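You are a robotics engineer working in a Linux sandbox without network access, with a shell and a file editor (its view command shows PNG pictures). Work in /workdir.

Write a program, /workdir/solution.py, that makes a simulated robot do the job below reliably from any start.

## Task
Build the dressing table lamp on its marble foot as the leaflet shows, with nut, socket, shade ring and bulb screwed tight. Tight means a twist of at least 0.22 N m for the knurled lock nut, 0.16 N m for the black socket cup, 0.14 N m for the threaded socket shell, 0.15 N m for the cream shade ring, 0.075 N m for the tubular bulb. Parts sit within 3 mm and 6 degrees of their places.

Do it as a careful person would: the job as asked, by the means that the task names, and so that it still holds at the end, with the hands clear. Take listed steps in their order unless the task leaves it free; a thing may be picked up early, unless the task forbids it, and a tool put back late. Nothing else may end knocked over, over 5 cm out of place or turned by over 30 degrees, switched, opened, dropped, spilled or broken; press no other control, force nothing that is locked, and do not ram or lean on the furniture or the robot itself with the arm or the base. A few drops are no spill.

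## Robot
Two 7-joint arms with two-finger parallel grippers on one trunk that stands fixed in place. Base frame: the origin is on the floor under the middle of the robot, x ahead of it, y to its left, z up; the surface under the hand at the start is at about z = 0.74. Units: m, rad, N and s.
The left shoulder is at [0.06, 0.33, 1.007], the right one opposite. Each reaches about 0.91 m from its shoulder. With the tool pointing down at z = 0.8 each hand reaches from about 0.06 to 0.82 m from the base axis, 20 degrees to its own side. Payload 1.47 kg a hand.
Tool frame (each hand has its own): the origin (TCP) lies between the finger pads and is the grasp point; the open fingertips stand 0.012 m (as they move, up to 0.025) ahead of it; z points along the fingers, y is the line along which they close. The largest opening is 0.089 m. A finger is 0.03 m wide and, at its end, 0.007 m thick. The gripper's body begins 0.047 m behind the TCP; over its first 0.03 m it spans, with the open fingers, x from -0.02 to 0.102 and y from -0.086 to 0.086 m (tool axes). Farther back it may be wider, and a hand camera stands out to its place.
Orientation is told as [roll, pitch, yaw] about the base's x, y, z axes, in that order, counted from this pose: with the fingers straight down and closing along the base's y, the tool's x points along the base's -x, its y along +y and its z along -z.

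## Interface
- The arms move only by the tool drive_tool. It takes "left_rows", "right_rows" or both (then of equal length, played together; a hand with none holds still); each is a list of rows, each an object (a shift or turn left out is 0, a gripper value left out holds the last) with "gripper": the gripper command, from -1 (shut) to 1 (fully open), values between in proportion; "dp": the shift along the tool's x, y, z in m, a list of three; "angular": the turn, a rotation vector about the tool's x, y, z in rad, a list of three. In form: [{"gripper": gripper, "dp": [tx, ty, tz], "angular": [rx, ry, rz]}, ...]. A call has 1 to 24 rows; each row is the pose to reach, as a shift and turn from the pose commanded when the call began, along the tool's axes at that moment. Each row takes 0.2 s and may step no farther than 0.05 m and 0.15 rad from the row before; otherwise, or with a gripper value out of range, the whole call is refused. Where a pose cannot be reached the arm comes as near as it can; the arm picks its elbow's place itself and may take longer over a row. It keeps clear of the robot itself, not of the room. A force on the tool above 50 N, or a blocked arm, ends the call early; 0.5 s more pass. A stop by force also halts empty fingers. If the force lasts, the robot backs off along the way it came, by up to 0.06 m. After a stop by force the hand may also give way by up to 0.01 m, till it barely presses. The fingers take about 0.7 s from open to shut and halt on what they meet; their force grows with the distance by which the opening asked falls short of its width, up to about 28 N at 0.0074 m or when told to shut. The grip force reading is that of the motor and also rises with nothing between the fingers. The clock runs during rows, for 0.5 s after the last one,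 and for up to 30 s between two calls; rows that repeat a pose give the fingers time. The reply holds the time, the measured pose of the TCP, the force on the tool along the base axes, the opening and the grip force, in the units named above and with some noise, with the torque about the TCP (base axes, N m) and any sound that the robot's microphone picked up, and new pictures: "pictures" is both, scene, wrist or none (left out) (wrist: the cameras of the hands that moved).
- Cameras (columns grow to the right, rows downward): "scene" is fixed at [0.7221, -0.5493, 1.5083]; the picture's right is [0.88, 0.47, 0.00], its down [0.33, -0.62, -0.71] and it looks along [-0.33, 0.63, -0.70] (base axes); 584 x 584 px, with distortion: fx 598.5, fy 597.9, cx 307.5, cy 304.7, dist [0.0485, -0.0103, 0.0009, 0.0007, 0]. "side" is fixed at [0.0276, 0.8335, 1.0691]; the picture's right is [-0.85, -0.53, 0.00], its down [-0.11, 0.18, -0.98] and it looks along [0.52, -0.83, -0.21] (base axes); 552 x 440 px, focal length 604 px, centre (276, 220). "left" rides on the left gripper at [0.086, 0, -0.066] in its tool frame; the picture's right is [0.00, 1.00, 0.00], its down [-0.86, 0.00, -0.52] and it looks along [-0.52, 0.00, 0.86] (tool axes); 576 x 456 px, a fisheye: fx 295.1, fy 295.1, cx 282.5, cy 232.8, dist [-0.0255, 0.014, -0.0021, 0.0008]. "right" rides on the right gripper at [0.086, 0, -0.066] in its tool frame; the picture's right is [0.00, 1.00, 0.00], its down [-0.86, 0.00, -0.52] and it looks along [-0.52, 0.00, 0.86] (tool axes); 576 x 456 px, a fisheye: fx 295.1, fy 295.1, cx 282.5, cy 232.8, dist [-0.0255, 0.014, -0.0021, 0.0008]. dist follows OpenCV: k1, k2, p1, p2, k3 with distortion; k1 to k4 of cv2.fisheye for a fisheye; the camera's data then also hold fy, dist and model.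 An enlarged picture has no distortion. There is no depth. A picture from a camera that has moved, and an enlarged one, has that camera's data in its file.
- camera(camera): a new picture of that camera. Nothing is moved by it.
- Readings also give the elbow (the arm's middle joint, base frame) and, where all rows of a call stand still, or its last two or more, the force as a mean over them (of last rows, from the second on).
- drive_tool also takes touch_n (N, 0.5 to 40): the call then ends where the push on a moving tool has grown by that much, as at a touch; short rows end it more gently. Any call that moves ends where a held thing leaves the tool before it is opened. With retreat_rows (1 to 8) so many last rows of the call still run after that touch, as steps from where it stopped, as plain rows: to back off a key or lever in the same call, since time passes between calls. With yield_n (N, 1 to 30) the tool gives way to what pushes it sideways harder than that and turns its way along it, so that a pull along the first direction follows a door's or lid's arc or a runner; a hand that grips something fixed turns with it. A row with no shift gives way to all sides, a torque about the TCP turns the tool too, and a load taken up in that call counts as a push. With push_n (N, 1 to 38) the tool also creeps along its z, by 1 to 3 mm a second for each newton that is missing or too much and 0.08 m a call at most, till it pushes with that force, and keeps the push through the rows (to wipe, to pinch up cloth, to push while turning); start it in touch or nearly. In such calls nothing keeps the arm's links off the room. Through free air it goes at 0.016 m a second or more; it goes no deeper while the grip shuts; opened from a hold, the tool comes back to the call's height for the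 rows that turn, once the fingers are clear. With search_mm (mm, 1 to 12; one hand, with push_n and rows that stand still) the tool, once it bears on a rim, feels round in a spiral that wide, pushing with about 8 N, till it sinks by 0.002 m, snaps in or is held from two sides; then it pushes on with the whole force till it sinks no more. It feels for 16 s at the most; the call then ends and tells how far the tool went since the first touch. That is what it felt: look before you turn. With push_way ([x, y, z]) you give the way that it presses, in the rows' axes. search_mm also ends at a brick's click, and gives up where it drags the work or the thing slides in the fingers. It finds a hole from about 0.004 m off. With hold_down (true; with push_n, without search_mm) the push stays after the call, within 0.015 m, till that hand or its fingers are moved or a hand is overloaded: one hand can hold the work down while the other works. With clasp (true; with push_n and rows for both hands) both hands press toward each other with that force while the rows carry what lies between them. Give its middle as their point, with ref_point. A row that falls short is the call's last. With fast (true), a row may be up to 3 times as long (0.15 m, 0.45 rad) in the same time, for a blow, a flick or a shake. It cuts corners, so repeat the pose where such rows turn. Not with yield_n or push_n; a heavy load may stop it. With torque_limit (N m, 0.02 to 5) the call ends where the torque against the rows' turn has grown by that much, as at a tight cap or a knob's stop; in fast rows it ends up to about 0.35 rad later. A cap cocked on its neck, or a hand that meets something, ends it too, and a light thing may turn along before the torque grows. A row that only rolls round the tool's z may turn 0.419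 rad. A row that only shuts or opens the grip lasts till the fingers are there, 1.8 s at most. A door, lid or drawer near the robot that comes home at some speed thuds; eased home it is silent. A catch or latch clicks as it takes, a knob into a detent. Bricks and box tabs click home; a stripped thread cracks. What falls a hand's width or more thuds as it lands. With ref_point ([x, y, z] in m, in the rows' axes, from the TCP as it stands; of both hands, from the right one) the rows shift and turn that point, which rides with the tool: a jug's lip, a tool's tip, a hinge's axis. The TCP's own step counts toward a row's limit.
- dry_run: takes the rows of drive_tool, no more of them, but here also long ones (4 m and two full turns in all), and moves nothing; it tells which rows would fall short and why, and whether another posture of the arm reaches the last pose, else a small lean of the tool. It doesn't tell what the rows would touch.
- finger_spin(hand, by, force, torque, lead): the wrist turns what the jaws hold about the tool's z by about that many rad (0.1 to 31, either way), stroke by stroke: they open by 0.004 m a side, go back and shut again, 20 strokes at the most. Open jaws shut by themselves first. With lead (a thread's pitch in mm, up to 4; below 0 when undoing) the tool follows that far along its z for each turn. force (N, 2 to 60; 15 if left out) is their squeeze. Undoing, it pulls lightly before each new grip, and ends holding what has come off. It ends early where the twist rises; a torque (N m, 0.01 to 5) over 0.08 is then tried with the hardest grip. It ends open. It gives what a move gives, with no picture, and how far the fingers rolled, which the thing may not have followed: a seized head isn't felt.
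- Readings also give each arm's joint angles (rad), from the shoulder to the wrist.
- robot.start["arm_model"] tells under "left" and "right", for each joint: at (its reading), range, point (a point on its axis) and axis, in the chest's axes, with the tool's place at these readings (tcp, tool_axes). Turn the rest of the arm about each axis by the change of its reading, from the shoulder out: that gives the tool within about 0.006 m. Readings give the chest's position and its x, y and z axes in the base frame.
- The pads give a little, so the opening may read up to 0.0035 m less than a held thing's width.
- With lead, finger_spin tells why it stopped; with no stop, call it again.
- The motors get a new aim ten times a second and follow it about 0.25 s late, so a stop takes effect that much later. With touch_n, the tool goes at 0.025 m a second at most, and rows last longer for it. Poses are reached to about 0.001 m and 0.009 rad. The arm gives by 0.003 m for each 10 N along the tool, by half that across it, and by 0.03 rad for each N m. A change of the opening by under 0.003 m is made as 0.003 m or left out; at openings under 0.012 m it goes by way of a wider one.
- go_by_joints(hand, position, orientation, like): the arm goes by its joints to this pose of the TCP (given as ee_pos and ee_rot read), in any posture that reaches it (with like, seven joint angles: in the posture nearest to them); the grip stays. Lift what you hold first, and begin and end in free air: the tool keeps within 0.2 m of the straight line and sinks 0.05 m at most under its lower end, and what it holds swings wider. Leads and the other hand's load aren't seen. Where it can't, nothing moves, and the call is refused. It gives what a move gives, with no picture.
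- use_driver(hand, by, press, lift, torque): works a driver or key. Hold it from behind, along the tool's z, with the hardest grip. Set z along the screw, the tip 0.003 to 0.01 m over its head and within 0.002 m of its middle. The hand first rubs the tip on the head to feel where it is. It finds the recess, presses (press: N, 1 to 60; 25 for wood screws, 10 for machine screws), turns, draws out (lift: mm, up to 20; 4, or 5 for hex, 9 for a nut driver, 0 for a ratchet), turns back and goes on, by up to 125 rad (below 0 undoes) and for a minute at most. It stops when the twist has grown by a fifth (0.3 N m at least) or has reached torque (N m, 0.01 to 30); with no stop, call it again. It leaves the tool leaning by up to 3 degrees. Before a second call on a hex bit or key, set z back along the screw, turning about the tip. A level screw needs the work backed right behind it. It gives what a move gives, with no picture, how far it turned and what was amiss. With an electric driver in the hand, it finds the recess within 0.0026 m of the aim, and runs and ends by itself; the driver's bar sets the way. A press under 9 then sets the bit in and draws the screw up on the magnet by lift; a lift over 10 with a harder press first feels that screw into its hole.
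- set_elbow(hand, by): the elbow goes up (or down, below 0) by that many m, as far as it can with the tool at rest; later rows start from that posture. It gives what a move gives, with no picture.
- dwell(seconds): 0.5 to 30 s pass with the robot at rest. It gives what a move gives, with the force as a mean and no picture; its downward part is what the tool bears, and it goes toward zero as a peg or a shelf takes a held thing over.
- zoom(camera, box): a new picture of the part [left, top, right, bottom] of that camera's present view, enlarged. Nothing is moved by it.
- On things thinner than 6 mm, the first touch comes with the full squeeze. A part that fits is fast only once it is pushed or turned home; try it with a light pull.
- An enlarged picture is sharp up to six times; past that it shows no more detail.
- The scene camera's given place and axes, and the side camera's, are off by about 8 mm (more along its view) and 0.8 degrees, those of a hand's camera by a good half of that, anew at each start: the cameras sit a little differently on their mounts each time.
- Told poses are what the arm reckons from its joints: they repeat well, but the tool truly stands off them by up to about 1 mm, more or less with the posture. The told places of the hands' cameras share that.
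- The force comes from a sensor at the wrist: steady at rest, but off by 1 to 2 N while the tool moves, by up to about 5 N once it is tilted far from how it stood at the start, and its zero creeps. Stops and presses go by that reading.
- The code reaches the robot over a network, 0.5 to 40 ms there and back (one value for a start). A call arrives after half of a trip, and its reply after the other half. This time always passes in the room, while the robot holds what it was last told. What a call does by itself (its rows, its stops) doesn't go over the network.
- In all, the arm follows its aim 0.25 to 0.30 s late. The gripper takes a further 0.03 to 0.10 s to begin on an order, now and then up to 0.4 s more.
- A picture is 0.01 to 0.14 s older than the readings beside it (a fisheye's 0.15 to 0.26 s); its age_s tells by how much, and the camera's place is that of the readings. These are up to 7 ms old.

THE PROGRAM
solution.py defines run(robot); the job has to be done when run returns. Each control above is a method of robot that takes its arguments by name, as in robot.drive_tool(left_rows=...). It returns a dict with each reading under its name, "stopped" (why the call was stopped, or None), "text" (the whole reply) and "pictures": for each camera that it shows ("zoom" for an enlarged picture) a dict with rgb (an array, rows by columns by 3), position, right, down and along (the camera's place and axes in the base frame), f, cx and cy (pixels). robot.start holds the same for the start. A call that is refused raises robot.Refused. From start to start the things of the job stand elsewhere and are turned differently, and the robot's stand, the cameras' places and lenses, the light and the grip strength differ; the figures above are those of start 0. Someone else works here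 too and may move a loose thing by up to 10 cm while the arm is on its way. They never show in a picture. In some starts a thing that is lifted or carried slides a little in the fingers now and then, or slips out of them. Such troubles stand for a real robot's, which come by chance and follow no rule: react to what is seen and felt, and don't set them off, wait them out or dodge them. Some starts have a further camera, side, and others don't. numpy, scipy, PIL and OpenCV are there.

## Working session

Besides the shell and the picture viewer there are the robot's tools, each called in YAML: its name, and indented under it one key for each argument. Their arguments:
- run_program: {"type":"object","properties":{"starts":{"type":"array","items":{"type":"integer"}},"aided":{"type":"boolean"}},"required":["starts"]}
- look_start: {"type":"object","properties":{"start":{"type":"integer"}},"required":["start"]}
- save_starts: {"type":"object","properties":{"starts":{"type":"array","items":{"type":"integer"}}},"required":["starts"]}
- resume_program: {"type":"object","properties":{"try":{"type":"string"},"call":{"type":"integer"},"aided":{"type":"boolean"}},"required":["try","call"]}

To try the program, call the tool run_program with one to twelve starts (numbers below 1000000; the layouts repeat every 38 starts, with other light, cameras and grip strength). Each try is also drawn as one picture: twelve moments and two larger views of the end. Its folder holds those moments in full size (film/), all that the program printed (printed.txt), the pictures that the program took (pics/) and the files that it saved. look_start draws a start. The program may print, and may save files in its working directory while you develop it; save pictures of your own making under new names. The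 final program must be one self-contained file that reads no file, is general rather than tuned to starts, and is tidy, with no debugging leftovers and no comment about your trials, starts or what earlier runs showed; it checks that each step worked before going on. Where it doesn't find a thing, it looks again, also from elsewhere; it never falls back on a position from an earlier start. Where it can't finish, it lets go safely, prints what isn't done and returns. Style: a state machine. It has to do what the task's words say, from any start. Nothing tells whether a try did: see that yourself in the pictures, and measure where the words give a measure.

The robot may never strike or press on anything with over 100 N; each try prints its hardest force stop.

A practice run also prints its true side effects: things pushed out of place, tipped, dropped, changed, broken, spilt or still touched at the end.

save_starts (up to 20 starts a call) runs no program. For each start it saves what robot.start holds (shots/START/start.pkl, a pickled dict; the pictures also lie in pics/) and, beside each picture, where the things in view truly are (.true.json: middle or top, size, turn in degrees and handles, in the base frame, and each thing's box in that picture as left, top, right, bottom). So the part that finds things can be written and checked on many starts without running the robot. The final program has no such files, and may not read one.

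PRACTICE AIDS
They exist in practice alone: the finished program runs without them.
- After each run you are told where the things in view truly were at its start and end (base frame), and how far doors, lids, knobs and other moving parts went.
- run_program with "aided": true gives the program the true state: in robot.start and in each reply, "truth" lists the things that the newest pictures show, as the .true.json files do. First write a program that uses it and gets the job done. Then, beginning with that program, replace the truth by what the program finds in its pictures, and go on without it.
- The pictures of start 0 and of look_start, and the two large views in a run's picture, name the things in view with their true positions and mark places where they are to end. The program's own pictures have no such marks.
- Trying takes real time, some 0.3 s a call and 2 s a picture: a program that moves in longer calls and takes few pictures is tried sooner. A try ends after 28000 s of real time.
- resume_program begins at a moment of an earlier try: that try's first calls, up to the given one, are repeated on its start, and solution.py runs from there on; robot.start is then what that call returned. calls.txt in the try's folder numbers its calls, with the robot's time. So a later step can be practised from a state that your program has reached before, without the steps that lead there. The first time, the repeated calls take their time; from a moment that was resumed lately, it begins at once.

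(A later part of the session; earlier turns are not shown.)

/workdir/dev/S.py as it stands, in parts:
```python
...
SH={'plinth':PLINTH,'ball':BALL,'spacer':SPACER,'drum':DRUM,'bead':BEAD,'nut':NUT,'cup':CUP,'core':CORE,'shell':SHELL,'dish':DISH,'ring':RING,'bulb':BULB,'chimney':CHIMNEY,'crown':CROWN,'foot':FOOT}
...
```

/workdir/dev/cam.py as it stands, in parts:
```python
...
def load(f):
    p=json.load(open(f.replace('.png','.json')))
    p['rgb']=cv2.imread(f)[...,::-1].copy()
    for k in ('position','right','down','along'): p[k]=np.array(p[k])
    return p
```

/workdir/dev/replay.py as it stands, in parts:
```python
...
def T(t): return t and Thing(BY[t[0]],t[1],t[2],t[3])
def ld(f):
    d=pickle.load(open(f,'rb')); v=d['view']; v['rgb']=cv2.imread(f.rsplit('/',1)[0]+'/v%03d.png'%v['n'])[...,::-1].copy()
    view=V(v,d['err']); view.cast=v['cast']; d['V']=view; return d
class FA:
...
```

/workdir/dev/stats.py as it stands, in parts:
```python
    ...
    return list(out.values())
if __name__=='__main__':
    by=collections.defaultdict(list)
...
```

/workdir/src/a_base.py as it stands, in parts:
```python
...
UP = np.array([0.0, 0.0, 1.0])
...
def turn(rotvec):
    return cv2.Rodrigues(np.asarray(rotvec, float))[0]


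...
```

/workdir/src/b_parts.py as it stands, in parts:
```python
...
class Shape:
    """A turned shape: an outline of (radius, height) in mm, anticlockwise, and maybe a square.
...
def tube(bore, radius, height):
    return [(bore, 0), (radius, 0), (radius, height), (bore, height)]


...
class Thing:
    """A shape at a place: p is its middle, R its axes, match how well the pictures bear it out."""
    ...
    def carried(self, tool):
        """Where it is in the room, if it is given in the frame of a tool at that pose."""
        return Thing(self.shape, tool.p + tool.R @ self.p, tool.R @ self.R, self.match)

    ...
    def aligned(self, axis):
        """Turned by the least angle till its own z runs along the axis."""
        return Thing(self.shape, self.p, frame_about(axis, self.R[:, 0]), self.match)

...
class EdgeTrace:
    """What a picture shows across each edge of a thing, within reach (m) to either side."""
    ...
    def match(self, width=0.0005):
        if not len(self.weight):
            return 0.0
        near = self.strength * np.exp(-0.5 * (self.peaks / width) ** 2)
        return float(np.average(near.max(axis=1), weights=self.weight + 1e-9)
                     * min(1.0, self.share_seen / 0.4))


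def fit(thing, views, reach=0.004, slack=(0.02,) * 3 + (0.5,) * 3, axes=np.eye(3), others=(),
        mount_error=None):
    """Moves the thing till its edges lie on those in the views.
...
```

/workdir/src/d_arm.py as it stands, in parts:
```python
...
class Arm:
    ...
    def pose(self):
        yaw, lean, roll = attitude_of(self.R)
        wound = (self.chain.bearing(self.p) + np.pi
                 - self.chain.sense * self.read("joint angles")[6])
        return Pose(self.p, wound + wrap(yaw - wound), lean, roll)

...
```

```bash
cd /workdir; cat src/h_job.py; cat dev/trace.py dev/replay.py
```

```text
# ---------------------------------------------------------------- the job

class State(Enum):
    CLEAR_VIEW = auto()
    FIND_FOOT = auto()
    CALIBRATE = auto()
    CHOOSE = auto()
    SURVEY = auto()
    APPROACH = auto()
    PICK = auto()
    SET_DOWN = auto()
    ALIGN = auto()
    PUT_ON = auto()
    SCREW = auto()
    UNSCREW = auto()
    CHECK = auto()
    RECOVER = auto()
    INSPECT = auto()
    PUT_BACK = auto()
    PARK = auto()
    END = auto()


class Job:
    """The state machine: each state has a method of its name, which returns the next state."""

    STATIONS = [(-0.06, 0.14), (-0.06, -0.14), (0.06, -0.22), (0.06, 0.22), (-0.12, 0.3),
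                (-0.12, -0.3), (0.1, -0.03), (-0.14, 0.03)]
    ROUND_THE_FOOT = [(2.3, 0), (1.2, -0.45), (0.75, 0), (-0.75, 0), (-1.2, 0.45), (-2.3, 0)]
    PATIENCE = 12

    def __init__(self, robot):
        readings = dict(robot.start)
        self.arms = [Arm(robot, side, readings) for side in ("right", "left")]
        self.bench = Bench([arm.chain.shoulder for arm in self.arms])
        self.uncalibrated = list(self.arms)
        self.to_do = list(LEAFLET)
        self.stations, self.shunned = [], []
        self.thing = self.grasp = self.seat = self.failed = None
        self.troubles = self.approaches = 0
        self.turns = 0.0

    def run(self):
        state = State.CLEAR_VIEW
        while state is not State.END and self.troubles < 2 * self.PATIENCE:
            try:
                state = getattr(self, state.name.lower())()
            except Trouble as trouble:
                self.note(trouble)
                if state is not State.RECOVER:
                    self.failed = state
                state = State.RECOVER
        if self.to_do:
            print("Not done:", ", ".join(step.shape.name for step in self.to_do))
        else:
            print("The lamp is built.")

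    def note(self, trouble):
        print(f"Trouble: {trouble}.")
        self.troubles += 1

    @property
    def step(self):
        return self.to_do[0]

    @property
    def name(self):
        return self.step.shape.name

    @property
    def expected(self):
        return [step.shape for step in self.to_do] + STANDS

    @property
    def onto(self):
        """The thing on the lamp that centres the next part."""
        if self.step.onto is ROD_END:
            return Thing(ROD_END, self.bench.on_lamp(MAT_Z + FOOT.height - ROD_END.height / 2))
        return next(thing for thing in self.bench.lamp if thing.shape is self.step.onto)

    @property
    def other_yaw(self):
        """A turn that makes each new try come from another side."""
        return wrap(1.3 * self.troubles)

    def go(self, arm, pose, gap=None):
        """Brings the arm to the pose, with the other one out of the way."""
        relief = self.bench.relief()
        if self.arm is not arm and not self.arm.is_home:
            self.arm.travel(self.arm.home, relief)
        self.arm = arm
        arm.travel(pose, relief, gap)

    def look_at(self, target, distance, yaw, arms, leans=(0, 0.3, -0.3), spread=np.pi):
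        """Points an empty hand at the target. Returns whether one of these arms could do so."""
        relief, yaws = self.bench.relief(), [y for y in around(yaw) if abs(y - yaw) <= spread]
        for arm in arms:
            for pose in viewpoints(arm, target, distance, yaws, leans, relief):
                self.go(arm, pose, FULL_GAP)
                return True
        return False

    def rise(self, over=0.0):
        """Draws the hand straight up, till it and its load are clear of what stands below."""
        arm = self.arm
        points = np.vstack([arm.p + fingertips(arm.gap) @ arm.R.T, arm.p,
                            *([arm.load.carried(arm.pose).points] if arm.load else [])])
        below = self.bench.relief(margin=0.02).close[cell_of(points)].max()
        arm.move(arm.pose.shifted(UP * max(max(below, over) + 0.02 - points[:, 2].min(), 0)), 0.015)

    def release(self):
        arm = self.arm
        arm.load = None
        if self.grasp and arm.gap < self.grasp.opening - 0.003:
            arm.set_gap(self.grasp.opening)

    def plan_search(self, near=None):
        """Lines up the places over which to look, the nearest to that point first."""
        self.stations = [self.bench.on_lamp(MAT_Z) + (x, y, 0) for x, y in self.STATIONS]
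        if near is not None:
            self.stations.append(np.r_[near[:2], MAT_Z])
            self.stations.sort(key=lambda station: np.linalg.norm(station - near))

    def clear_view(self):
        for arm in self.arms if self.troubles % 2 else self.arms[::-1]:
            arm.move(arm.pose.at_height(max(arm.p[2], 1.1)))
            arm.swing(arm.home)
        self.arm = self.arms[self.troubles // 2 % 2]
        return State.FIND_FOOT

    def find_foot(self):
        arm, bench = self.arm, self.bench
        height = max(1.12, bench.lamp_top + 0.13) if bench.lamp else 1.12
        arm.move(arm.pose.at_height(height))
        for x, outwards in ((0.38, 0.04), (0.42, 0.14), (0.34, -0.06)):
            arm.swing(arm.chain.pose_at(np.array([x, outwards * arm.outwards, height]), 0))
            arm.move(arm.pose)
            plan = arm.plan_view()
            bench.take_in(plan)
            for patch in patches(grown(plan.odd & plan.mat, -0.045))[:1]:
                point = np.r_[CELLS[patch].mean(axis=0), MAT_Z]
                sight = plan.view.p - point
                point[:2] += (FOOT_Z - MAT_Z) * sight[:2] / sight[2]
                view = arm.zoom(point + UP * 0.06, 0.14)
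                foot = resting(foot_in(view, point), view.p, MAT_Z)
                if foot.match > 0.4:
                    bench.place_lamp(foot)
                    return State.CALIBRATE if self.uncalibrated else State.RECOVER
        raise Trouble("the marble foot is not in sight")

    def calibrate(self):
        arm, foot, views = self.uncalibrated[0], self.bench.foot, []
        for yaw, lean in self.ROUND_THE_FOOT:
            yaw = arm.chain.bearing(foot.p) + np.pi + yaw * arm.outwards
            if self.look_at(foot.p, 0.15, yaw, [arm], (lean, lean / 2, 0), spread=0.6):
                views.append(arm.zoom(foot.p, 0.115))
        foot = fit_mount(arm, foot, views) if len(views) > 3 else None
        if foot is None or foot.match < 0.35:
            arm.mount_error[:] = 0
            raise Trouble("the views of the foot do not agree")
        self.bench.place_lamp(foot)
        self.bench.mat_seen[:] = False
        self.uncalibrated.remove(arm)
        self.plan_search()
        return State.CALIBRATE if self.uncalibrated else State.CHOOSE

    def choose(self):
        if not self.to_do or self.troubles > self.PATIENCE:
            return State.PARK
        if self.stations and self.bench.missing(self.expected):
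            return State.SURVEY
        self.stations = []
        things = [thing for thing in self.bench.things if thing.shape is self.step.shape]
        if not things:
            self.note(f"the {self.name} is not in sight")
            return State.INSPECT
        self.thing = max(things, key=lambda thing: thing.match + thing.is_flat)
        return State.APPROACH

    def survey(self):
        bench, target = self.bench, self.stations.pop(0)
        yaw = self.other_yaw if self.troubles > 2 else 0
        if self.look_at(target, 0.37, yaw, nearest_first(self.arms, target)):
            plan = self.arm.plan_view()
            bench.take_in(plan)
            bench.forget_moved(plan)
            bench.identify(plan, self.arm.zoom, self.expected)
        return State.CHOOSE

    def approach(self):
        thing, bench = self.thing, self.bench
        self.approaches += 1
        if self.approaches % 6 == 0:
            raise Trouble(f"the {self.name} is hard to come by")
        grasp = self.grasp = plan_grasp(bench, self.arms, self.step, thing, self.shunned)
        if grasp is None:
            if not self.shunned:
                bench.things.remove(thing)
                self.plan_search(thing.p)
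            self.shunned = []
            raise Trouble(f"there is no way to take the {self.name}")
        self.go(grasp.arm, above(grasp.pose, thing), grasp.opening)
        seen = examine(grasp.arm, thing, bench)
        bench.things.remove(thing)
        bench.things += [seen] if seen else []
        if seen is None or seen.shape is not thing.shape:
            self.note(f"the {self.name} is not where it was")
            self.plan_search(thing.p)
            return State.CHOOSE
        swing = np.cross(thing.axis, seen.axis) * np.sign(thing.axis @ seen.axis)
        if (seen.is_flat != thing.is_flat or abs(seen.tilt - thing.tilt) > 1
                or np.linalg.norm(seen.p - thing.p) > 0.006 or np.linalg.norm(swing) > 0.12):
            return State.CHOOSE
        self.thing = seen
        grasp.pose = carrying(grasp.arm, grasp.load, seen.p,
                              *attitude_of(turn(swing) @ grasp.pose.R))
        return State.PICK

    def pick(self):
        arm, grasp, thing = self.arm, self.grasp, self.thing
        arm.move(above(grasp.pose, thing))
        arm.move(grasp.pose, 0.004, touch_n=6)
        if arm.p[2] > grasp.pose.p[2] + 0.004:
            raise Trouble(f"the hand met something on its way down to the {self.name}")
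        arm.settle(grasp.pose.at_height(max(grasp.pose.p[2], arm.p[2] - 0.001)))
        arm.set_gap(0)
        held = thing.seen_from(arm.pose)
        arm.load = Thing(thing.shape, held.p * (1, 0, 1),
                         frame_about(grasp.load.R[:, 2], held.R[:, 0]))
        if not arm.is_holding:
            arm.load = None
            raise Trouble(f"the fingers missed the {self.name}")
        self.bench.things.remove(thing)
        arm.move(above(grasp.pose, thing), 0.015)
        return State.SET_DOWN if grasp.set_down else State.ALIGN

    def set_down(self):
        arm, pose = self.arm, self.grasp.set_down
        planned = arm.load.carried(pose)
        self.go(arm, above(pose, planned))
        arm.load = measure_load(arm)
        if planned.tilt < 0.1 and LEAST_LEAN < uprighting(arm.load)[0] < MOST_LEAN:
            pose = carrying(arm, arm.load, planned.p, pose.yaw, *uprighting(arm.load))
        pose = landed(pose, arm.load)
        arm.move(pose.shifted(UP * 0.012), 0.01)
        arm.move(pose.shifted(-UP * 0.005), 0.001, touch_n=4)
        self.bench.things.append(let_go(arm.load.carried(arm.pose)))
        self.release()
        self.rise()
        return State.CHOOSE

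    def align(self):
        arm, step, onto = self.arm, self.step, self.onto
        planner = Planner(self.bench, self.arms, step, leeway=TIGHT)
        wanted = arm.pose.yaw + self.other_yaw
        yaws = square_yaws(arm.load, onto, wanted) if step.shape is CORE else around(wanted)
        seats = list(planner.seat_poses(arm, arm.load, yaws))
        if not seats:
            raise Trouble(f"there is no room to put on the {self.name}")
        seat, _ = min(seats, key=lambda seat: abs(seat[0].yaw - wanted) + 10 * seat[1])
        self.go(arm, seat.shifted(UP * planner.rise))
        for _ in range(3):
            arm.load = measure_load(arm)
            if not suits(step, arm.load, 0.003):
                self.note(f"the {self.name} has slid in the fingers")
                return State.PUT_BACK
            onto = measure_lamp(arm, onto, self.bench.lamp)
            if onto.match < 0.3:
                self.note("the lamp is not where it was")
                return State.FIND_FOOT
            yaw = square_yaws(arm.load, onto, seat.yaw)[0] if step.shape is CORE else seat.yaw
            seat = carrying(arm, arm.load, np.r_[onto.p[:2], step.rest], yaw, *uprighting(arm.load))
            over, was = seat.shifted(UP * planner.rise), arm.pose
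            if (np.linalg.norm(over.p - was.p) < 0.004
                    and np.abs(over.attitude - was.attitude).max() < 0.1):
                break
            arm.move(over)
        self.seat = seat
        return State.PUT_ON

    def put_on(self):
        arm, step, seat = self.arm, self.step, self.seat
        entry = self.bench.lamp_top + 0.004 + step.shape.height / 2
        arm.settle(seat.shifted(UP * (entry - step.rest)))
        arm.move(seat.shifted(-UP * 0.004), 0.0015, touch_n=8)
        if arm.p[2] > seat.p[2] + 0.0035:
            raise Trouble(f"the {self.name} did not go down")
        self.thing = replace(arm.load, p=arm.load.p * (1, 0, 1)).carried(arm.pose).aligned(UP)
        self.turns = 0.0
        self.release()
        return State.SCREW if step.thread else State.CHECK

    def screwing_pose(self):
        """The hand upright round the threaded part, as low as it is once that is screwed home."""
        step = self.step
        return Pose(np.r_[self.thing.p[:2], MAT_Z + step.seat + step.tips
                          + tip_reach(step.shape.width)], self.arm.pose.yaw)

    def screw(self):
        arm, thread, home = self.arm, self.step.thread, self.screwing_pose()
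        if abs(arm.pose.lean) + abs(arm.pose.roll) > 0.1:
            arm.move(above(arm.pose, self.thing))
            arm.move(above(home, self.thing))
        stopped = None
        while not stopped and self.turns < thread.turns + 3:
            left = max(thread.turns - self.turns, 1)
            arm.settle(self.screwing_pose().shifted(UP * left * thread.lead))
            reply = arm.call("finger_spin", hand=arm.side, by=min(31, 2 * np.pi * (left + 0.5)),
                             lead=1000 * thread.lead, torque=thread.torque)
            self.turns += max(reply["fingers rolled"] / (2 * np.pi), 0.05)
            stopped = reply["stopped"]
        if stopped and "torque asked for" not in stopped:
            raise Trouble(stopped)
        if stopped and self.turns > thread.turns - 0.75:
            return State.CHECK
        self.note(f"the {self.name} has not caught its thread")
        return State.UNSCREW

    def unscrew(self):
        arm, thread = self.arm, self.step.thread
        for _ in range(4):
            arm.call("finger_spin", hand=arm.side, by=-31, lead=-1000 * thread.lead)
            if arm.gap < self.step.shape.width + 0.003:
                thing = replace(self.thing, p=np.r_[self.thing.p[:2], self.step.rest + 0.002])
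                arm.load = thing.seen_from(arm.pose)
                return State.RECOVER
        raise Trouble(f"the {self.name} does not come off")

    def check(self):
        step, lamp = self.step, self.bench.lamp
        thing = replace(self.thing, p=np.r_[self.thing.p[:2], step.home])
        self.rise(over=thing.points[:, 2].max())
        seen = measure_lamp(self.arm, thing, lamp)
        if seen.match < 0.4 or np.linalg.norm(seen.p - thing.p) > 0.004:
            raise Trouble(f"the {self.name} is not to be seen in its place")
        lamp.append(seen)
        self.to_do.pop(0)
        self.troubles = self.approaches = 0
        self.shunned = []
        return State.CHOOSE

    def recover(self):
        arm, failed = self.arm, self.failed
        self.failed = None
        if self.uncalibrated:
            return State.CLEAR_VIEW if self.troubles <= self.PATIENCE else State.END
        if arm.is_holding:
            self.rise()
            is_stuck = self.troubles % 3 == 0 or self.troubles > self.PATIENCE
            return State.PUT_BACK if is_stuck or self.grasp.set_down else State.ALIGN
        is_lost = arm.load is not None
        if is_lost:
            self.plan_search(arm.p)
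        if failed in (State.APPROACH, State.PICK) and self.grasp:
            self.shunned.append(self.grasp)
        self.release()
        self.rise()
        is_on_lamp = failed in (State.SCREW, State.UNSCREW, State.CHECK, State.INSPECT)
        return State.INSPECT if is_lost or is_on_lamp else State.CHOOSE

    def inspect(self):
        """Looks for a lost part on the lamp and on its foot, before searching the table."""
        bench, step = self.bench, self.step
        if self.troubles > self.PATIENCE:
            return State.PARK
        target = bench.on_lamp(step.rest)
        distance = max(bench.lamp_top - step.rest, step.shape.height / 2) + 0.06
        if not self.look_at(target, distance, self.other_yaw, nearest_first(self.arms, target)):
            raise Trouble("the lamp cannot be looked at")
        seen = measure_lamp(self.arm, Thing(step.shape, target), bench.lamp)
        if seen.match > 0.55:
            self.thing = seen
            return State.SCREW if step.thread else State.CHECK
        if measure_lamp(self.arm, self.onto, bench.lamp).match < 0.3:
            self.note("the lamp is not where it was")
            return State.FIND_FOOT
        if not self.stations:
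            bench.things = []
            self.plan_search()
        bench.things += search_foot(self.arm, step.shape, bench)
        return State.CHOOSE

    def put_back(self):
        """Finds a place on the mat for the held part, so that it can be taken afresh."""
        arm, planner = self.arm, Planner(self.bench, self.arms, self.step)
        lean = np.clip(uprighting(arm.load)[0], LEAST_LEAN, MOST_LEAN)
        self.grasp.set_down = planner.set_down_pose(arm, arm.load, lean)
        if self.grasp.set_down is None:
            raise Trouble(f"there is no room to set the {self.name} down")
        return State.SET_DOWN

    def park(self):
        self.go(self.arm, self.arm.home)
        return State.END


def run(robot):
    Job(robot).run()


# ---- dev only
import sys,os,pickle,time,traceback
sys.path.insert(0,'/workdir/dev')
from devlog import Logged,log,conv
_ctx={'n':0}
def _d(t): return 'None' if t is None else '%s p=%s ax=%s m=%.2f'%(t.shape.name.split()[-1],np.round(t.p*1000,1).tolist(),np.round(t.R[:,2],3).tolist(),t.match)+(' spin=%.1f'%np.degrees(np.arctan2(t.R[1,0],t.R[0,0])) if t.shape.square is not None else '')
def _tr(t):
    T=[x for x in (_ctx['robot'].truth or []) if t is not None and x['name'].split()[-1]==t.shape.name.split()[-1]]
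    if not T: return ''
    x=min(T,key=lambda x:np.linalg.norm(t.p-x['centre'])); return 'ERR %s tilt %.0f/%s yaw %s'%(np.round((t.p-x['centre'])*1000,1).tolist(),np.degrees(t.tilt),x['tilt'],x['yaw'])
def _pk(t): return t and (t.shape.name,t.p,t.R,t.match)
def _cv(v): return dict(conv(v),hand=(v.blockers[0].p,v.blockers[0].R,v.blockers[0].gap),cast=v.cast,n=_ctx['robot'].n)
def _save(kind,**k):
    pickle.dump(dict(k,kind=kind,view=_ctx['last'],err=_ctx['arm'].mount_error.copy(),truth=_ctx['robot'].truth),open('v%03d_%s.pkl'%(_ctx['robot'].n,kind),'wb'))
_view=Arm.view
def _view2(self,pic):
    v=_view(self,pic); c=_cv(v); c['rgb']=None; _ctx['last']=c; _ctx['arm']=self
    cv2.imwrite('v%03d.png'%_ctx['robot'].n,v.rgb[...,::-1]); return v
Arm.view=_view2
_examine,_measure_load,_measure_lamp,_plan_grasp,_calibrate,_identify=examine,measure_load,measure_lamp,plan_grasp,fit_mount,Bench.identify
def examine(arm,thing,bench):
    r=_examine(arm,thing,bench); log('examine',_d(thing),'->',_d(r),_tr(r or thing)); _save('examine',thing=_pk(thing),got=_pk(r),others=[_pk(t) for t in bench.things+bench.lamp if t is not thing],mat=cv2.minAreaRect(cv2.findNonZero(bench.mat.astype(np.uint8)))); return r
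def measure_load(arm,*a):
    was=arm.load
    try: r=_measure_load(arm,*a)
    except Trouble: _save('load',thing=_pk(was),got=None); raise
    log('load',_d(was),'->',_d(r),_tr(r.carried(arm.pose))); _save('load',thing=_pk(was),got=_pk(r)); return r
def measure_lamp(arm,thing,lamp,*a,**k):
    r=_measure_lamp(arm,thing,lamp,*a,**k); log('lamp',_d(thing),'->',_d(r),_tr(r)); _save('lamp',thing=_pk(thing),got=_pk(r),others=[_pk(t) for t in lamp],load=_pk(arm.load)); return r
def plan_grasp(*a):
    g=_plan_grasp(*a); g and log('grasp',g.arm.side,g.pose.p,g.pose.attitude,'firm %.1f open %.0f'%(1000*firmness(g.load),1000*g.opening),*(['down',g.set_down.p,g.set_down.attitude] if g.set_down else [])); return g
def fit_mount(arm,foot,views):
    r=_calibrate(arm,foot,views); log('cal',len(views),_d(r),arm.mount_error,_tr(r)); return r
def _identify2(self,plan,zoom,expected,*a):
    _save('plan',things=[_pk(t) for t in self.things],lamp=[_pk(t) for t in self.lamp]); T0=_ctx['robot'].truth; old=list(self.things); _identify(self,plan,zoom,expected,*a); _ctx['robot'].truth=T0
    for t in self.things:
        if t not in old: log('found',_d(t),_tr(t))
    log('missing',[m.name for m in self.missing(expected)])
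Bench.identify=_identify2
def _wrap(name):
    f=getattr(Job,name)
    def g(self):
        log('=====',name.upper(),self.to_do[0].shape.name if self.to_do else '','troubles',self.troubles)
        try: return f(self)
        except Trouble as e: raise
    setattr(Job,name,g)
for _s in State:
    if _s is not State.END: _wrap(_s.name.lower())
_note=Job.note
def _note2(self,t): log('!!!!! TROUBLE',t); _note(self,t)
Job.note=_note2
_run=run
def run(robot):
    _ctx['robot']=robot=Logged(robot)
    try: _run(robot)
    except Exception: log('!!!!! CRASH',traceback.format_exc()); raise
    log('END')
from S import *
BY={s.name:s for s in list(SH.values())+STANDS+[ROD_END]}
def T(t): return t and Thing(BY[t[0]],t[1],t[2],t[3])
def ld(f):
    d=pickle.load(open(f,'rb')); v=d['view']; v['rgb']=cv2.imread(f.rsplit('/',1)[0]+'/v%03d.png'%v['n'])[...,::-1].copy()
    view=V(v,d['err']); view.cast=v['cast']; d['V']=view; return d
class FA:
    def __init__(s,d):
        s.d=d; p,R,g=d['view']['hand']; s.pose=Pose(p,*attitude_of(R)); s.load=T(d.get('load')) if d['kind']!='load' else T(d['thing']); s.p,s.R,s.gap=p,R,g
    def zoom(s,*a): return s.d['V']
def bench_of(d):
    B=Bench([]); m=np.zeros(CELLS.shape[:2],np.uint8); cv2.fillConvexPoly(m,np.round(cv2.boxPoints(d['mat'])*8).astype(np.int32),1,shift=3); B.mat=m>0
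    o=[T(t) for t in d['others']]; i=[k for k,t in enumerate(o) if t.shape is FOOT][0]; B.things,B.lamp=o[:i],o[i:]; return B
def err(t,truth):
    X=[x for x in (truth or []) if t is not None and x['name'].split()[-1]==t.shape.name.split()[-1]]
    if not X: return None,''
    x=min(X,key=lambda x:np.linalg.norm(t.p-x['centre'])); e=(t.p-x['centre'])*1000
    return e,'%s m=%.2f err %s tilt %.0f/%s'%(t.shape.name.split()[-1],t.match,np.round(e,1).tolist(),np.degrees(t.tilt),x['tilt'])
```

```bash
cd /workdir/dev; cat t18.py t19.py S.py devlog.py tr.sh; ls ../runs; nproc; free -g
```

```text
from replay import *
import collections
redo=len(sys.argv)>2
S=collections.defaultdict(list)
for dr in sorted(glob.glob('../runs/'+sys.argv[1])):
    last=None
    for f in sorted(glob.glob(dr+'/v*_l*.pkl')):
        d=pickle.load(open(f,'rb'))
        if d['got'] is None: continue
        A=FA(d); a,b=T(d['thing']),T(d['got'])
        if d['kind']=='load':
            if redo and a.match==0: A=FA(ld(f)); b=measure_load(A)
            last=None
            e,_=err(b.carried(A.pose),d['truth']); e0,_=err(a.carried(A.pose),d['truth'])
            if e is None or a.match>0: continue
            Y=turn(UP*A.pose.yaw); tilt=np.degrees(np.arccos(np.clip(a.R[:,2]@b.R[:,2],-1,1)))
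            last=e@Y; S[a.shape.name,'load'].append(np.r_[e@Y,e0@Y,tilt,b.match]); nm=a.shape.name
        elif d['load'] and last is not None:
            if redo: d=ld(f); b=measure_lamp(FA(d),a,[T(t) for t in d['others']])
            tr=[x for x in d['truth'] if x['name'].split()[-1]==('foot' if a.shape is ROD_END else a.shape.name.split()[-1])]
            if tr: e=(b.p-tr[0]['centre'])*1000@Y; S[nm,'rel'].append(np.r_[e[:2],last[:2]-e[:2],b.match])
            last=None
for st in dict.fromkeys(s.shape.name for s in LEAFLET):
    L=np.array(S[st,'load']); R=np.array(S[st,'rel']); f=lambda x:' '.join('%4.1f'%v for v in x)
    print('%-14s n%2d meas %s sd %s | prior %s sd %s | tilted %d m %.2f'%(st,len(L),f(L[:,:3].mean(0)),f(L[:,:3].std(0)),f(L[:,3:6].mean(0)),f(L[:,3:6].std(0)),(L[:,6]>1).sum(),L[:,7].mean()),'' if not len(R) else '| onto %s rel %s sd %s m %.2f'%(f(R[:,:2].mean(0)),f(R[:,2:4].mean(0)),f(R[:,2:4].std(0)),R[:,4].mean()))
from replay import *
ims=[]
for name,kind,run,k in [a.split(',') for a in sys.argv[1:]]:
    fs=[f for f in sorted(glob.glob('../runs/%s/v*_%s.pkl'%(run,kind))) if name in pickle.load(open(f,'rb'))['thing'][0]]
    f=fs[int(k)]; d=ld(f); A=FA(d); a=T(d['thing'] if kind=='load' else d['got'])
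    if kind=='load':
        a=a.carried(A.pose); a=best_spin(fit(a,[d['V']],0.002,(0.002,0.001,0.0001)+(0.001,)*3,A.R),[d['V']])
    ims+=[draw(d['V'],[a],size=520,crop=a.shape.size+.002,gain=1.7,label=f[8:-4]+' %.2f'%a.match)]
tile(ims,3)
"""loads src pieces into one namespace for offline tests"""
import glob,pickle,time,sys
for _f in sorted(glob.glob('/workdir/src/*.py')): exec(compile(open(_f).read(),_f,'exec'))
np.set_printoptions(precision=4,suppress=True,linewidth=160)
from cam import load
from stats import truth
SH={'plinth':PLINTH,'ball':BALL,'spacer':SPACER,'drum':DRUM,'bead':BEAD,'nut':NUT,'cup':CUP,'core':CORE,'shell':SHELL,'dish':DISH,'ring':RING,'bulb':BULB,'chimney':CHIMNEY,'crown':CROWN,'foot':FOOT}
def from_truth(t,az=0):
    R=turn(UP*np.radians(t['yaw']))
    if t['tilt']: R=turn(heading(az)*np.radians(t['tilt']))@R
    return Thing(SH[t['name'].split()[-1]],np.array(t['centre'],float),R)
def draw(view,things,size=None,crop=None,gain=1.0,label=None):
    im=np.clip(255*(view.rgb/255.)**(1/gain),0,255).astype(np.uint8); o=np.zeros(2); k=1.0
    if crop is not None:
        c=view.project(things[0].p if not isinstance(crop,tuple) else crop[0]); r=crop if not isinstance(crop,tuple) else crop[1]
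        h=r*view.f[0]/np.linalg.norm((things[0].p if not isinstance(crop,tuple) else crop[0])-view.p)*1.1; k=size/(2*h); o=c-h
        im=cv2.warpAffine(im,np.array([[k,0,-o[0]*k],[0,k,-o[1]*k]]),(size,size))
    elif size: k=size/im.shape[1]; im=cv2.resize(im,None,fx=k,fy=k,interpolation=cv2.INTER_AREA)
    for t in things:
        X,_,out=t.edges(view,0.002)
        for u,b in zip((view.project(X)-o)*k,out):
            if np.abs(u).max()<5000: cv2.circle(im,tuple(np.round(u*16).astype(int).tolist()),12,(255,0,0) if b else (0,255,0),-1,cv2.LINE_AA,4)
    if label: cv2.putText(im,label,(2,13),cv2.FONT_HERSHEY_SIMPLEX,0.45,(255,0,255),1,cv2.LINE_AA)
    return im
def tile(ims,n,out='/workdir/dev/m1.png'):
    ims=list(ims); h=max(i.shape[0] for i in ims); w=max(i.shape[1] for i in ims)
    ims=[np.pad(i,((0,h-i.shape[0]),(0,w-i.shape[1]),(0,0))) for i in ims]
    while len(ims)%n: ims.append(ims[0]*0)
    cv2.imwrite(out,np.vstack([np.hstack(ims[i:i+n]) for i in range(0,len(ims),n)])[...,::-1])
def V(p,e=np.zeros(6)):
    if 'hand' in p: return View(p,e,Hand(*p['hand']))
    v=View(p,e); mR=np.array([[0,1,0],[-0.8545,0,-0.5195],[-0.5195,0,0.8545]]).T; R=v.told_R@mR.T
    v.blockers=[Hand(v.told_p-R@[0.086,0,-0.066],R,0.089)]; return v
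def show_plan(P):
    o=cv2.remap(P.view.rgb,P.pixels,None,cv2.INTER_LINEAR); o[P.odd]=o[P.odd]//2+np.uint8((127,0,0)); o[~P.table]//=3; o[~P.seen,1]=90
    o[P.mat&~grown(P.mat,-0.002)]=(255,255,0); return o[30:420,40:680]
"""Dev-only wrapper: logs every call to log.txt."""
import time, numpy as np
class Logged:
    def __init__(s,robot): s._r=robot; s.start=robot.start; s.Refused=robot.Refused; s.n=0; s.t=time.time(); s.truth=robot.start.get('truth')
    def __getattr__(s,name):
        def f(**kw):
            t=time.time(); cpu=t-s.t; s.n+=1
            try: r=getattr(s._r,name)(**kw)
            except s.Refused as e:
                log(s.n,name,'REFUSED',e); s.n-=1; raise
            s.t=time.time()
            if r.get('truth'): s.truth=r['truth']
            h=kw.get('hand') or kw.get('camera') or ('left' if 'left_rows' in kw else 'right')
            ex=[l for l in r['text'].split('\n') if not l.startswith(('left_','right_','chest','time_s','stopped','stops so','left joints','right joints','taken')) and 'times; it' not in l]
            k={a:b for a,b in kw.items() if not a.endswith('rows') and a not in('hand','position','orientation','like','camera','box')}
            st=(r['stopped'] or '').replace('the force on the tool changed by as much as was asked','TOUCH').split('; the commanded')[0]
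            with open('log.txt','a') as f:
                print(s.n,'t%s'%r.get('time_s',''),'%.1f+%.1f'%(cpu,s.t-t),name,h[0],k or '',*([str(r.get(h+'_'+q)).replace(' ','') for q in('ee_pos','ee_rot','contact_force','finger_gap','joint angles')] if name not in('zoom','camera') else []),st,ex or '',file=f)
            return r
        return f
def log(*a):
    with open('log.txt','a') as f: print('#',*[np.round(x,4) if isinstance(x,(np.ndarray,float)) else x for x in a],file=f)
def conv(x):
    if hasattr(x,'told_R'): return dict(rgb=x.rgb,position=x.told_p,right=x.told_R[:,0],down=x.told_R[:,1],along=x.told_R[:,2],f=x.f[0],fy=x.f[1],cx=x.c[0],cy=x.c[1],**({'model':'fisheye','dist':x.fisheye} if x.fisheye is not None else {}))
    if isinstance(x,(list,tuple)): return [conv(y) for y in x]
    if isinstance(x,dict): return {k:conv(y) for k,y in x.items()}
    return x
#!/bin/bash
# tr.sh glob pattern before after
for d in runs/$1; do sed 's/ p=/ /g; s/ax=\[-\?0.0, -\?0.0, -\?1.0\]//g; s/drive_tool/dt/; s/go_by_joints/gj/; s/ t[0-9.]* [0-9.]*+[0-9.]* / /; s/ \[\(-\?[0-9.]*,\)\{6\}-\?[0-9.]*\]//; s/{.touch_n.: \([0-9]*\)}/T\1/' $d/log.txt | grep -v ' zoom ' | grep -B$3 -A$4 -- "$2" | cut -c1-${5:-190} | sed "s/^/${d##*start}: /"; done
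003_start0
004_start0
005_start9
006_start9
007_start9
008_start9
009_start9
010_start9
011_start9
012_start0
012_start1
012_start2
012_start5
013_start9
014_start0
014_start1
014_start14
014_start18
014_start22
014_start24
014_start33
014_start6
015_start0
015_start29
015_start3
015_start9
016_start9
017_start0
017_start1
017_start18
017_start20
017_start22
017_start3
017_start5
017_start6
2
               total        used        free      shared  buff/cache   available
Mem:               3           0           3           0           0           3
Swap:              0           0           0
```

```bash
cd /workdir/dev; cat > t20.py <<'EOF'
"""optimise outline parameters against saved views"""
from replay import *
def chamf(pts,c): return pts
def ringo(r,b,bore,cs): return [(bore+cs,0),(r-b,0),(r,b),(r,19-b),(r-b,19),(bore+cs,19),(bore,19-cs),(bore,cs)]
def coreo(r,b,bb,bore,cs,sq,lo): return [(0,13),(r-bb,13),(r,13+bb),(r,40-b),(r-b,40),(bore+cs,40),(bore,40-cs),(bore,25),(0,25)],(sq,lo,13)
def shello(R,h,r,b,bore,cs,bb): return [(12.7,0),(R-bb,0),(R,bb),(R,h),(r,h),(r,36-b),(r-b,36),(bore+cs,36),(bore,36-cs),(bore,33),(11.3,33),(11.3,6),(12.7,6)]
def bulbo(r0,r1,z0,z1,z2,R,z3): return [(0,0),(r0,0),(r1,z0),(r1,z1),(R,z2),(R,z3),(R*.91,z3+(68-z3)*.42),(R*.68,z3+(68-z3)*.75),(R*.36,z3+(68-z3)*.95),(0,68)]
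def cupo(r,b,z0,z1,R,r2,sq,bt): return [(5.9,0),(r-b,0),(r,b),(r,z0),(R,z0),(R,z1),(r2,z1),(r2,24-bt),(r2-bt,24),(0,24),(0,10),(5.2,10)],(sq,24,24)
def nuto(r,b,bore,cs): return [(bore+cs,0),(r-b,0),(r,b),(r,10-b),(r-b,10),(bore+cs,10),(bore,10-cs),(bore,cs)]
def drumo(r,b,bore,cs): return [(bore+cs,0),(r-b,0),(r,b),(r,18-b),(r-b,18),(bore+cs,18),(bore,18-cs),(bore,cs)]
def disho(R,r,bore,cs,h,b): return [(bore+cs,0),(R-b,0),(R,b),(R,10),(r,10),(r,h),(bore+cs,h),(bore,h-cs),(bore,cs)]
def chimo(R,r): return tube(r,R,85)
def crowno(r0,r1,b,z0,R,z1,z2,k,kb): return [(0,0),(r0,0),(r1,b),(r1,z0),(R,z0),(R,z1),(k,z2),(k,28-kb),(k-kb,28),(0,28)]
P={'ring':(ringo,[19.4,.7,14,.9]),'core':(coreo,[10.5,1,.6,6.3,.8,5.8,.5]),'shell':(shello,[16,10,13.2,.5,8.2,.8,.3]),'bulb':(bulbo,[4.7,5.5,2,21,30,11,58]),
'cup':(cupo,[12,.5,8,18,16,12,6.4,.3]),'nut':(nuto,[13.3,.3,5.5,.5]),'drum':(drumo,[22,2,5.4,.9]),'dish':(disho,[28,25.5,14.3,.3,3,.3]),'chimney':(chimo,[24,22]),'crown':(crowno,[19.5,21,1.5,7,25,9.5,14,7,3])}
def mk(name,x):
    s=SH[name]; o=P[name][0](*x); sq=None
    if isinstance(o,tuple): o,sq=o
    n=Shape(s.name,s.colour,o,(1000*s.width,*(1000*(s.band+s.height/2))),sq,s.symmetric); return n
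def data(name):
    D=[]
    for f in sorted(glob.glob('../runs/017*/v*_[le]*.pkl')):
        d=pickle.load(open(f,'rb'))
        if not d['got'] or name not in d['got'][0]: continue
        A=FA(d); b=T(d['got']); oth=[]
        if d['kind']=='load': 
            if T(d['thing']).match>0: continue
            b=b.carried(A.pose)
        X=[x for x in d['truth'] if x['name'].split()[-1]==name]
        if not X or X[0]['tilt']>1 or np.linalg.norm(X[0]['centre']-b.p)>0.006: continue
        if d['kind']=='lamp': oth=[T(t) for t in d['others'][1:] if name not in t[0]]+([T(d['load']).carried(A.pose)] if d['load'] else [])
        t=b.aligned(UP); t.p=np.array(X[0]['centre'])
        if t.shape.square is not None: t.R=turn(UP*np.radians(X[0]['yaw']))
        v=ld(f)['V']; v.tones; v.rgb=np.broadcast_to(np.uint8(0),v.rgb.shape)
        D.append((d['kind'],t,v,oth,A.pose.yaw))
    out=[]
    for k,n in (('load',8),('examine',5),('lamp',6)):
        L=[x for x in D if x[0]==k]; out+=[L[i] for i in np.unique(np.linspace(0,len(L)-1,n).astype(int))] if L else []
    return out
def refit(s,D):
    return [fit(Thing(s,t.p,t.R),[v],0.002,(0.002,0.002,0.0001,1e-5,1e-5,0.03),others=o) for k,t,v,o,y in D]
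def score(s,D,F): return np.mean([EdgeTrace(Thing(s,t.p,t.R),d[2],0.001,d[3]).match(0.00035) for t,d in zip(F,D)])
def report(s,D):
    F=refit(s,D)
    for k in ('load','examine','lamp'):
        E=np.array([np.r_[(f.p-d[1].p)@turn(UP*d[4])*1000,f.match] for f,d in zip(F,D) if d[0]==k])
        if len(E): print('   ',k,len(E),np.round(E.mean(0),2),np.round(E.std(0),2))
    return F
if __name__=='__main__':
  for name in sys.argv[1:]:
    D=data(name); print(name,'old'); report(SH[name],D); x=np.array(P[name][1],float)
    for step in (0.4,0.3,0.2,0.1):
        F=refit(mk(name,x),D); best=score(mk(name,x),D,F)
        for i in range(len(x)):
            for sg in (1,-1):
                imp=False
                while True:
                    y=x.copy(); y[i]+=sg*step
                    if y[i]<0.05: break
                    s=score(mk(name,y),D,F)
                    if s>best+0.001: x,best,imp=y,s,True
                    else: break
                if imp: break
    print(name,np.round(x,2),'%.3f'%best); report(mk(name,x),D); sys.stdout.flush()
EOF
export OMP_NUM_THREADS=1; (time python3 t20.py ring core shell bulb cup > /tmp/o1.txt 2>&1) 2>/tmp/t1.txt & (python3 t20.py nut drum dish chimney crown > /tmp/o2.txt 2>&1); wait; cat /tmp/o1.txt /tmp/o2.txt /tmp/t1.txt
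```

```text
ring old
    load 8 [-0.12 -0.1  -0.04  0.62] [1.11 0.61 0.02 0.04]
    examine 5 [ 0.13 -0.22 -0.02  0.71] [0.71 0.55 0.01 0.03]
    lamp 6 [ 0.28  0.5  -0.02  0.75] [0.9  0.42 0.02 0.02]
ring [19.8  0.8 14.   1.1] 0.767
    load 8 [ 0.51 -0.11 -0.02  0.8 ] [0.87 0.58 0.04 0.03]
    examine 5 [ 0.72 -0.22  0.    0.82] [0.66 0.56 0.02 0.03]
    lamp 6 [ 0.39  0.47 -0.03  0.82] [0.68 0.42 0.01 0.03]
core old
    load 8 [-0.57  0.26 -0.02  0.62] [1.13 0.75 0.02 0.07]
    examine 5 [-0.49  0.08 -0.03  0.74] [0.91 0.32 0.   0.06]
    lamp 6 [-0.1   0.45 -0.02  0.85] [0.6  0.35 0.   0.02]
core [10.5  0.8  0.2  6.4  0.7  6.1  1.6] 0.772
    load 8 [-0.42  0.26  0.    0.76] [0.84 0.68 0.06 0.04]
    examine 5 [-0.17  0.1   0.01  0.81] [0.91 0.33 0.01 0.04]
    lamp 6 [0.25 0.45 0.01 0.84] [0.6  0.36 0.01 0.02]
shell old
    load 8 [ 0.22  0.58 -0.05  0.63] [0.27 0.45 0.02 0.08]
    examine 5 [ 0.08  0.26 -0.04  0.65] [0.62 0.61 0.02 0.01]
    lamp 6 [ 0.17  0.01 -0.02  0.69] [0.74 0.65 0.03 0.05]
shell [16.  10.1 13.4  1.   7.8  0.8  0.3] 0.662
    load 8 [ 0.14  0.63 -0.    0.64] [0.29 0.46 0.06 0.06]
    examine 5 [0.2  0.27 0.   0.72] [0.64 0.55 0.01 0.03]
    lamp 6 [ 0.18 -0.02 -0.01  0.77] [0.54 0.65 0.02 0.04]
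bulb old
    load 7 [-0.28  0.18  0.01  0.71] [0.64 0.56 0.01 0.02]
    examine 5 [-0.3   0.22  0.    0.68] [0.73 0.3  0.   0.05]
    lamp 6 [ 0.01 -0.02  0.01  0.77] [0.79 0.58 0.   0.03]
bulb [ 4.3  5.6  2.2 19.9 29.3 11.  58.6] 0.715
    load 7 [ 0.06  0.26 -0.    0.76] [0.67 0.6  0.01 0.01]
    examine 5 [-0.33  0.22 -0.01  0.7 ] [0.75 0.3  0.   0.06]
    lamp 6 [ 0.06 -0.01 -0.    0.8 ] [0.82 0.58 0.   0.03]
cup old
    load 7 [-0.4   0.04 -0.    0.67] [0.69 0.42 0.03 0.04]
    examine 5 [-0.24  0.13  0.    0.68] [0.87 0.56 0.02 0.09]
    lamp 6 [-0.34  0.32 -0.01  0.84] [0.95 0.47 0.   0.01]
cup [11.9  0.5  8.2 17.9 16.  12.3  6.4  0.1] 0.715
    load 7 [-0.5   0.05 -0.    0.69] [0.69 0.43 0.04 0.04]
    examine 5 [-0.25  0.13 -0.02  0.69] [0.86 0.56 0.03 0.1 ]
    lamp 6 [-0.34  0.33 -0.02  0.84] [0.95 0.48 0.01 0.02]
nut old
    load 7 [-0.28  0.06  0.    0.85] [0.92 0.84 0.01 0.01]
    examine 5 [-0.25 -0.35  0.02  0.79] [0.58 0.54 0.01 0.02]
    lamp 6 [-0.12 -0.1   0.01  0.76] [0.49 0.7  0.   0.01]
nut [13.5  0.3  5.3  0.5] 0.792
    load 7 [-0.24  0.06  0.01  0.87] [0.94 0.85 0.01 0.01]
    examine 5 [-0.16 -0.35  0.02  0.83] [0.58 0.53 0.01 0.02]
    lamp 6 [-0.04 -0.08  0.01  0.79] [0.5  0.7  0.01 0.02]
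drum old
    load 8 [-0.04 -0.2  -0.    0.78] [0.78 0.69 0.02 0.05]
    examine 5 [ 0.09 -0.44  0.03  0.8 ] [0.82 0.38 0.05 0.03]
    lamp 6 [ 0.39 -0.17 -0.03  0.8 ] [0.69 0.74 0.02 0.02]
drum [22.   2.   5.6  0.9] 0.776
    load 8 [-0.03 -0.2  -0.01  0.78] [0.78 0.69 0.02 0.05]
    examine 5 [ 0.1  -0.44  0.03  0.81] [0.82 0.38 0.05 0.03]
    lamp 6 [ 0.4  -0.17 -0.03  0.81] [0.69 0.74 0.02 0.02]
dish old
    load 7 [ 0.24 -0.03 -0.04  0.77] [0.43 0.99 0.09 0.02]
    examine 5 [0.58 0.14 0.02 0.8 ] [0.84 0.72 0.05 0.02]
    lamp 6 [ 0.28 -0.32 -0.04  0.87] [0.69 0.71 0.03 0.02]
dish [28.  25.8 14.3  0.3  2.8  0.1] 0.792
    load 7 [ 0.36 -0.03 -0.09  0.79] [0.42 1.   0.09 0.03]
    examine 5 [ 0.68  0.14 -0.01  0.82] [0.85 0.72 0.05 0.02]
    lamp 6 [ 0.37 -0.31 -0.07  0.88] [0.68 0.71 0.03 0.02]
chimney old
    load 4 [ 0.32 -0.63 -0.03  0.76] [0.3  0.11 0.09 0.06]
    examine 4 [ 0.79 -0.53  0.04  0.77] [0.59 0.17 0.02 0.03]
    lamp 6 [ 0.51 -0.61 -0.01  0.81] [0.55 0.22 0.03 0.03]
chimney [24.  21.8] 0.744
    load 4 [ 0.21 -0.63 -0.01  0.77] [0.28 0.12 0.09 0.07]
    examine 4 [ 0.76 -0.54  0.05  0.79] [0.62 0.16 0.02 0.02]
    lamp 6 [ 0.41 -0.62  0.    0.82] [0.56 0.22 0.03 0.02]
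crown old
    load 7 [ 0.03 -0.5  -0.01  0.81] [0.44 0.87 0.03 0.02]
    examine 5 [-0.09 -0.63 -0.01  0.82] [0.4  0.23 0.03 0.02]
    lamp 6 [-0.36 -0.29 -0.05  0.83] [0.43 0.66 0.02 0.03]
crown [19.2 20.3  1.2  7.  25.   9.5 12.9  7.   3. ] 0.812
    load 7 [-0.   -0.5  -0.    0.84] [0.42 0.87 0.03 0.02]
    examine 5 [-0.05 -0.63 -0.02  0.84] [0.4  0.23 0.02 0.02]
    lamp 6 [-0.35 -0.28 -0.05  0.84] [0.43 0.66 0.02 0.03]

real	0m38.242s
user	0m37.453s
sys	0m0.288s
```

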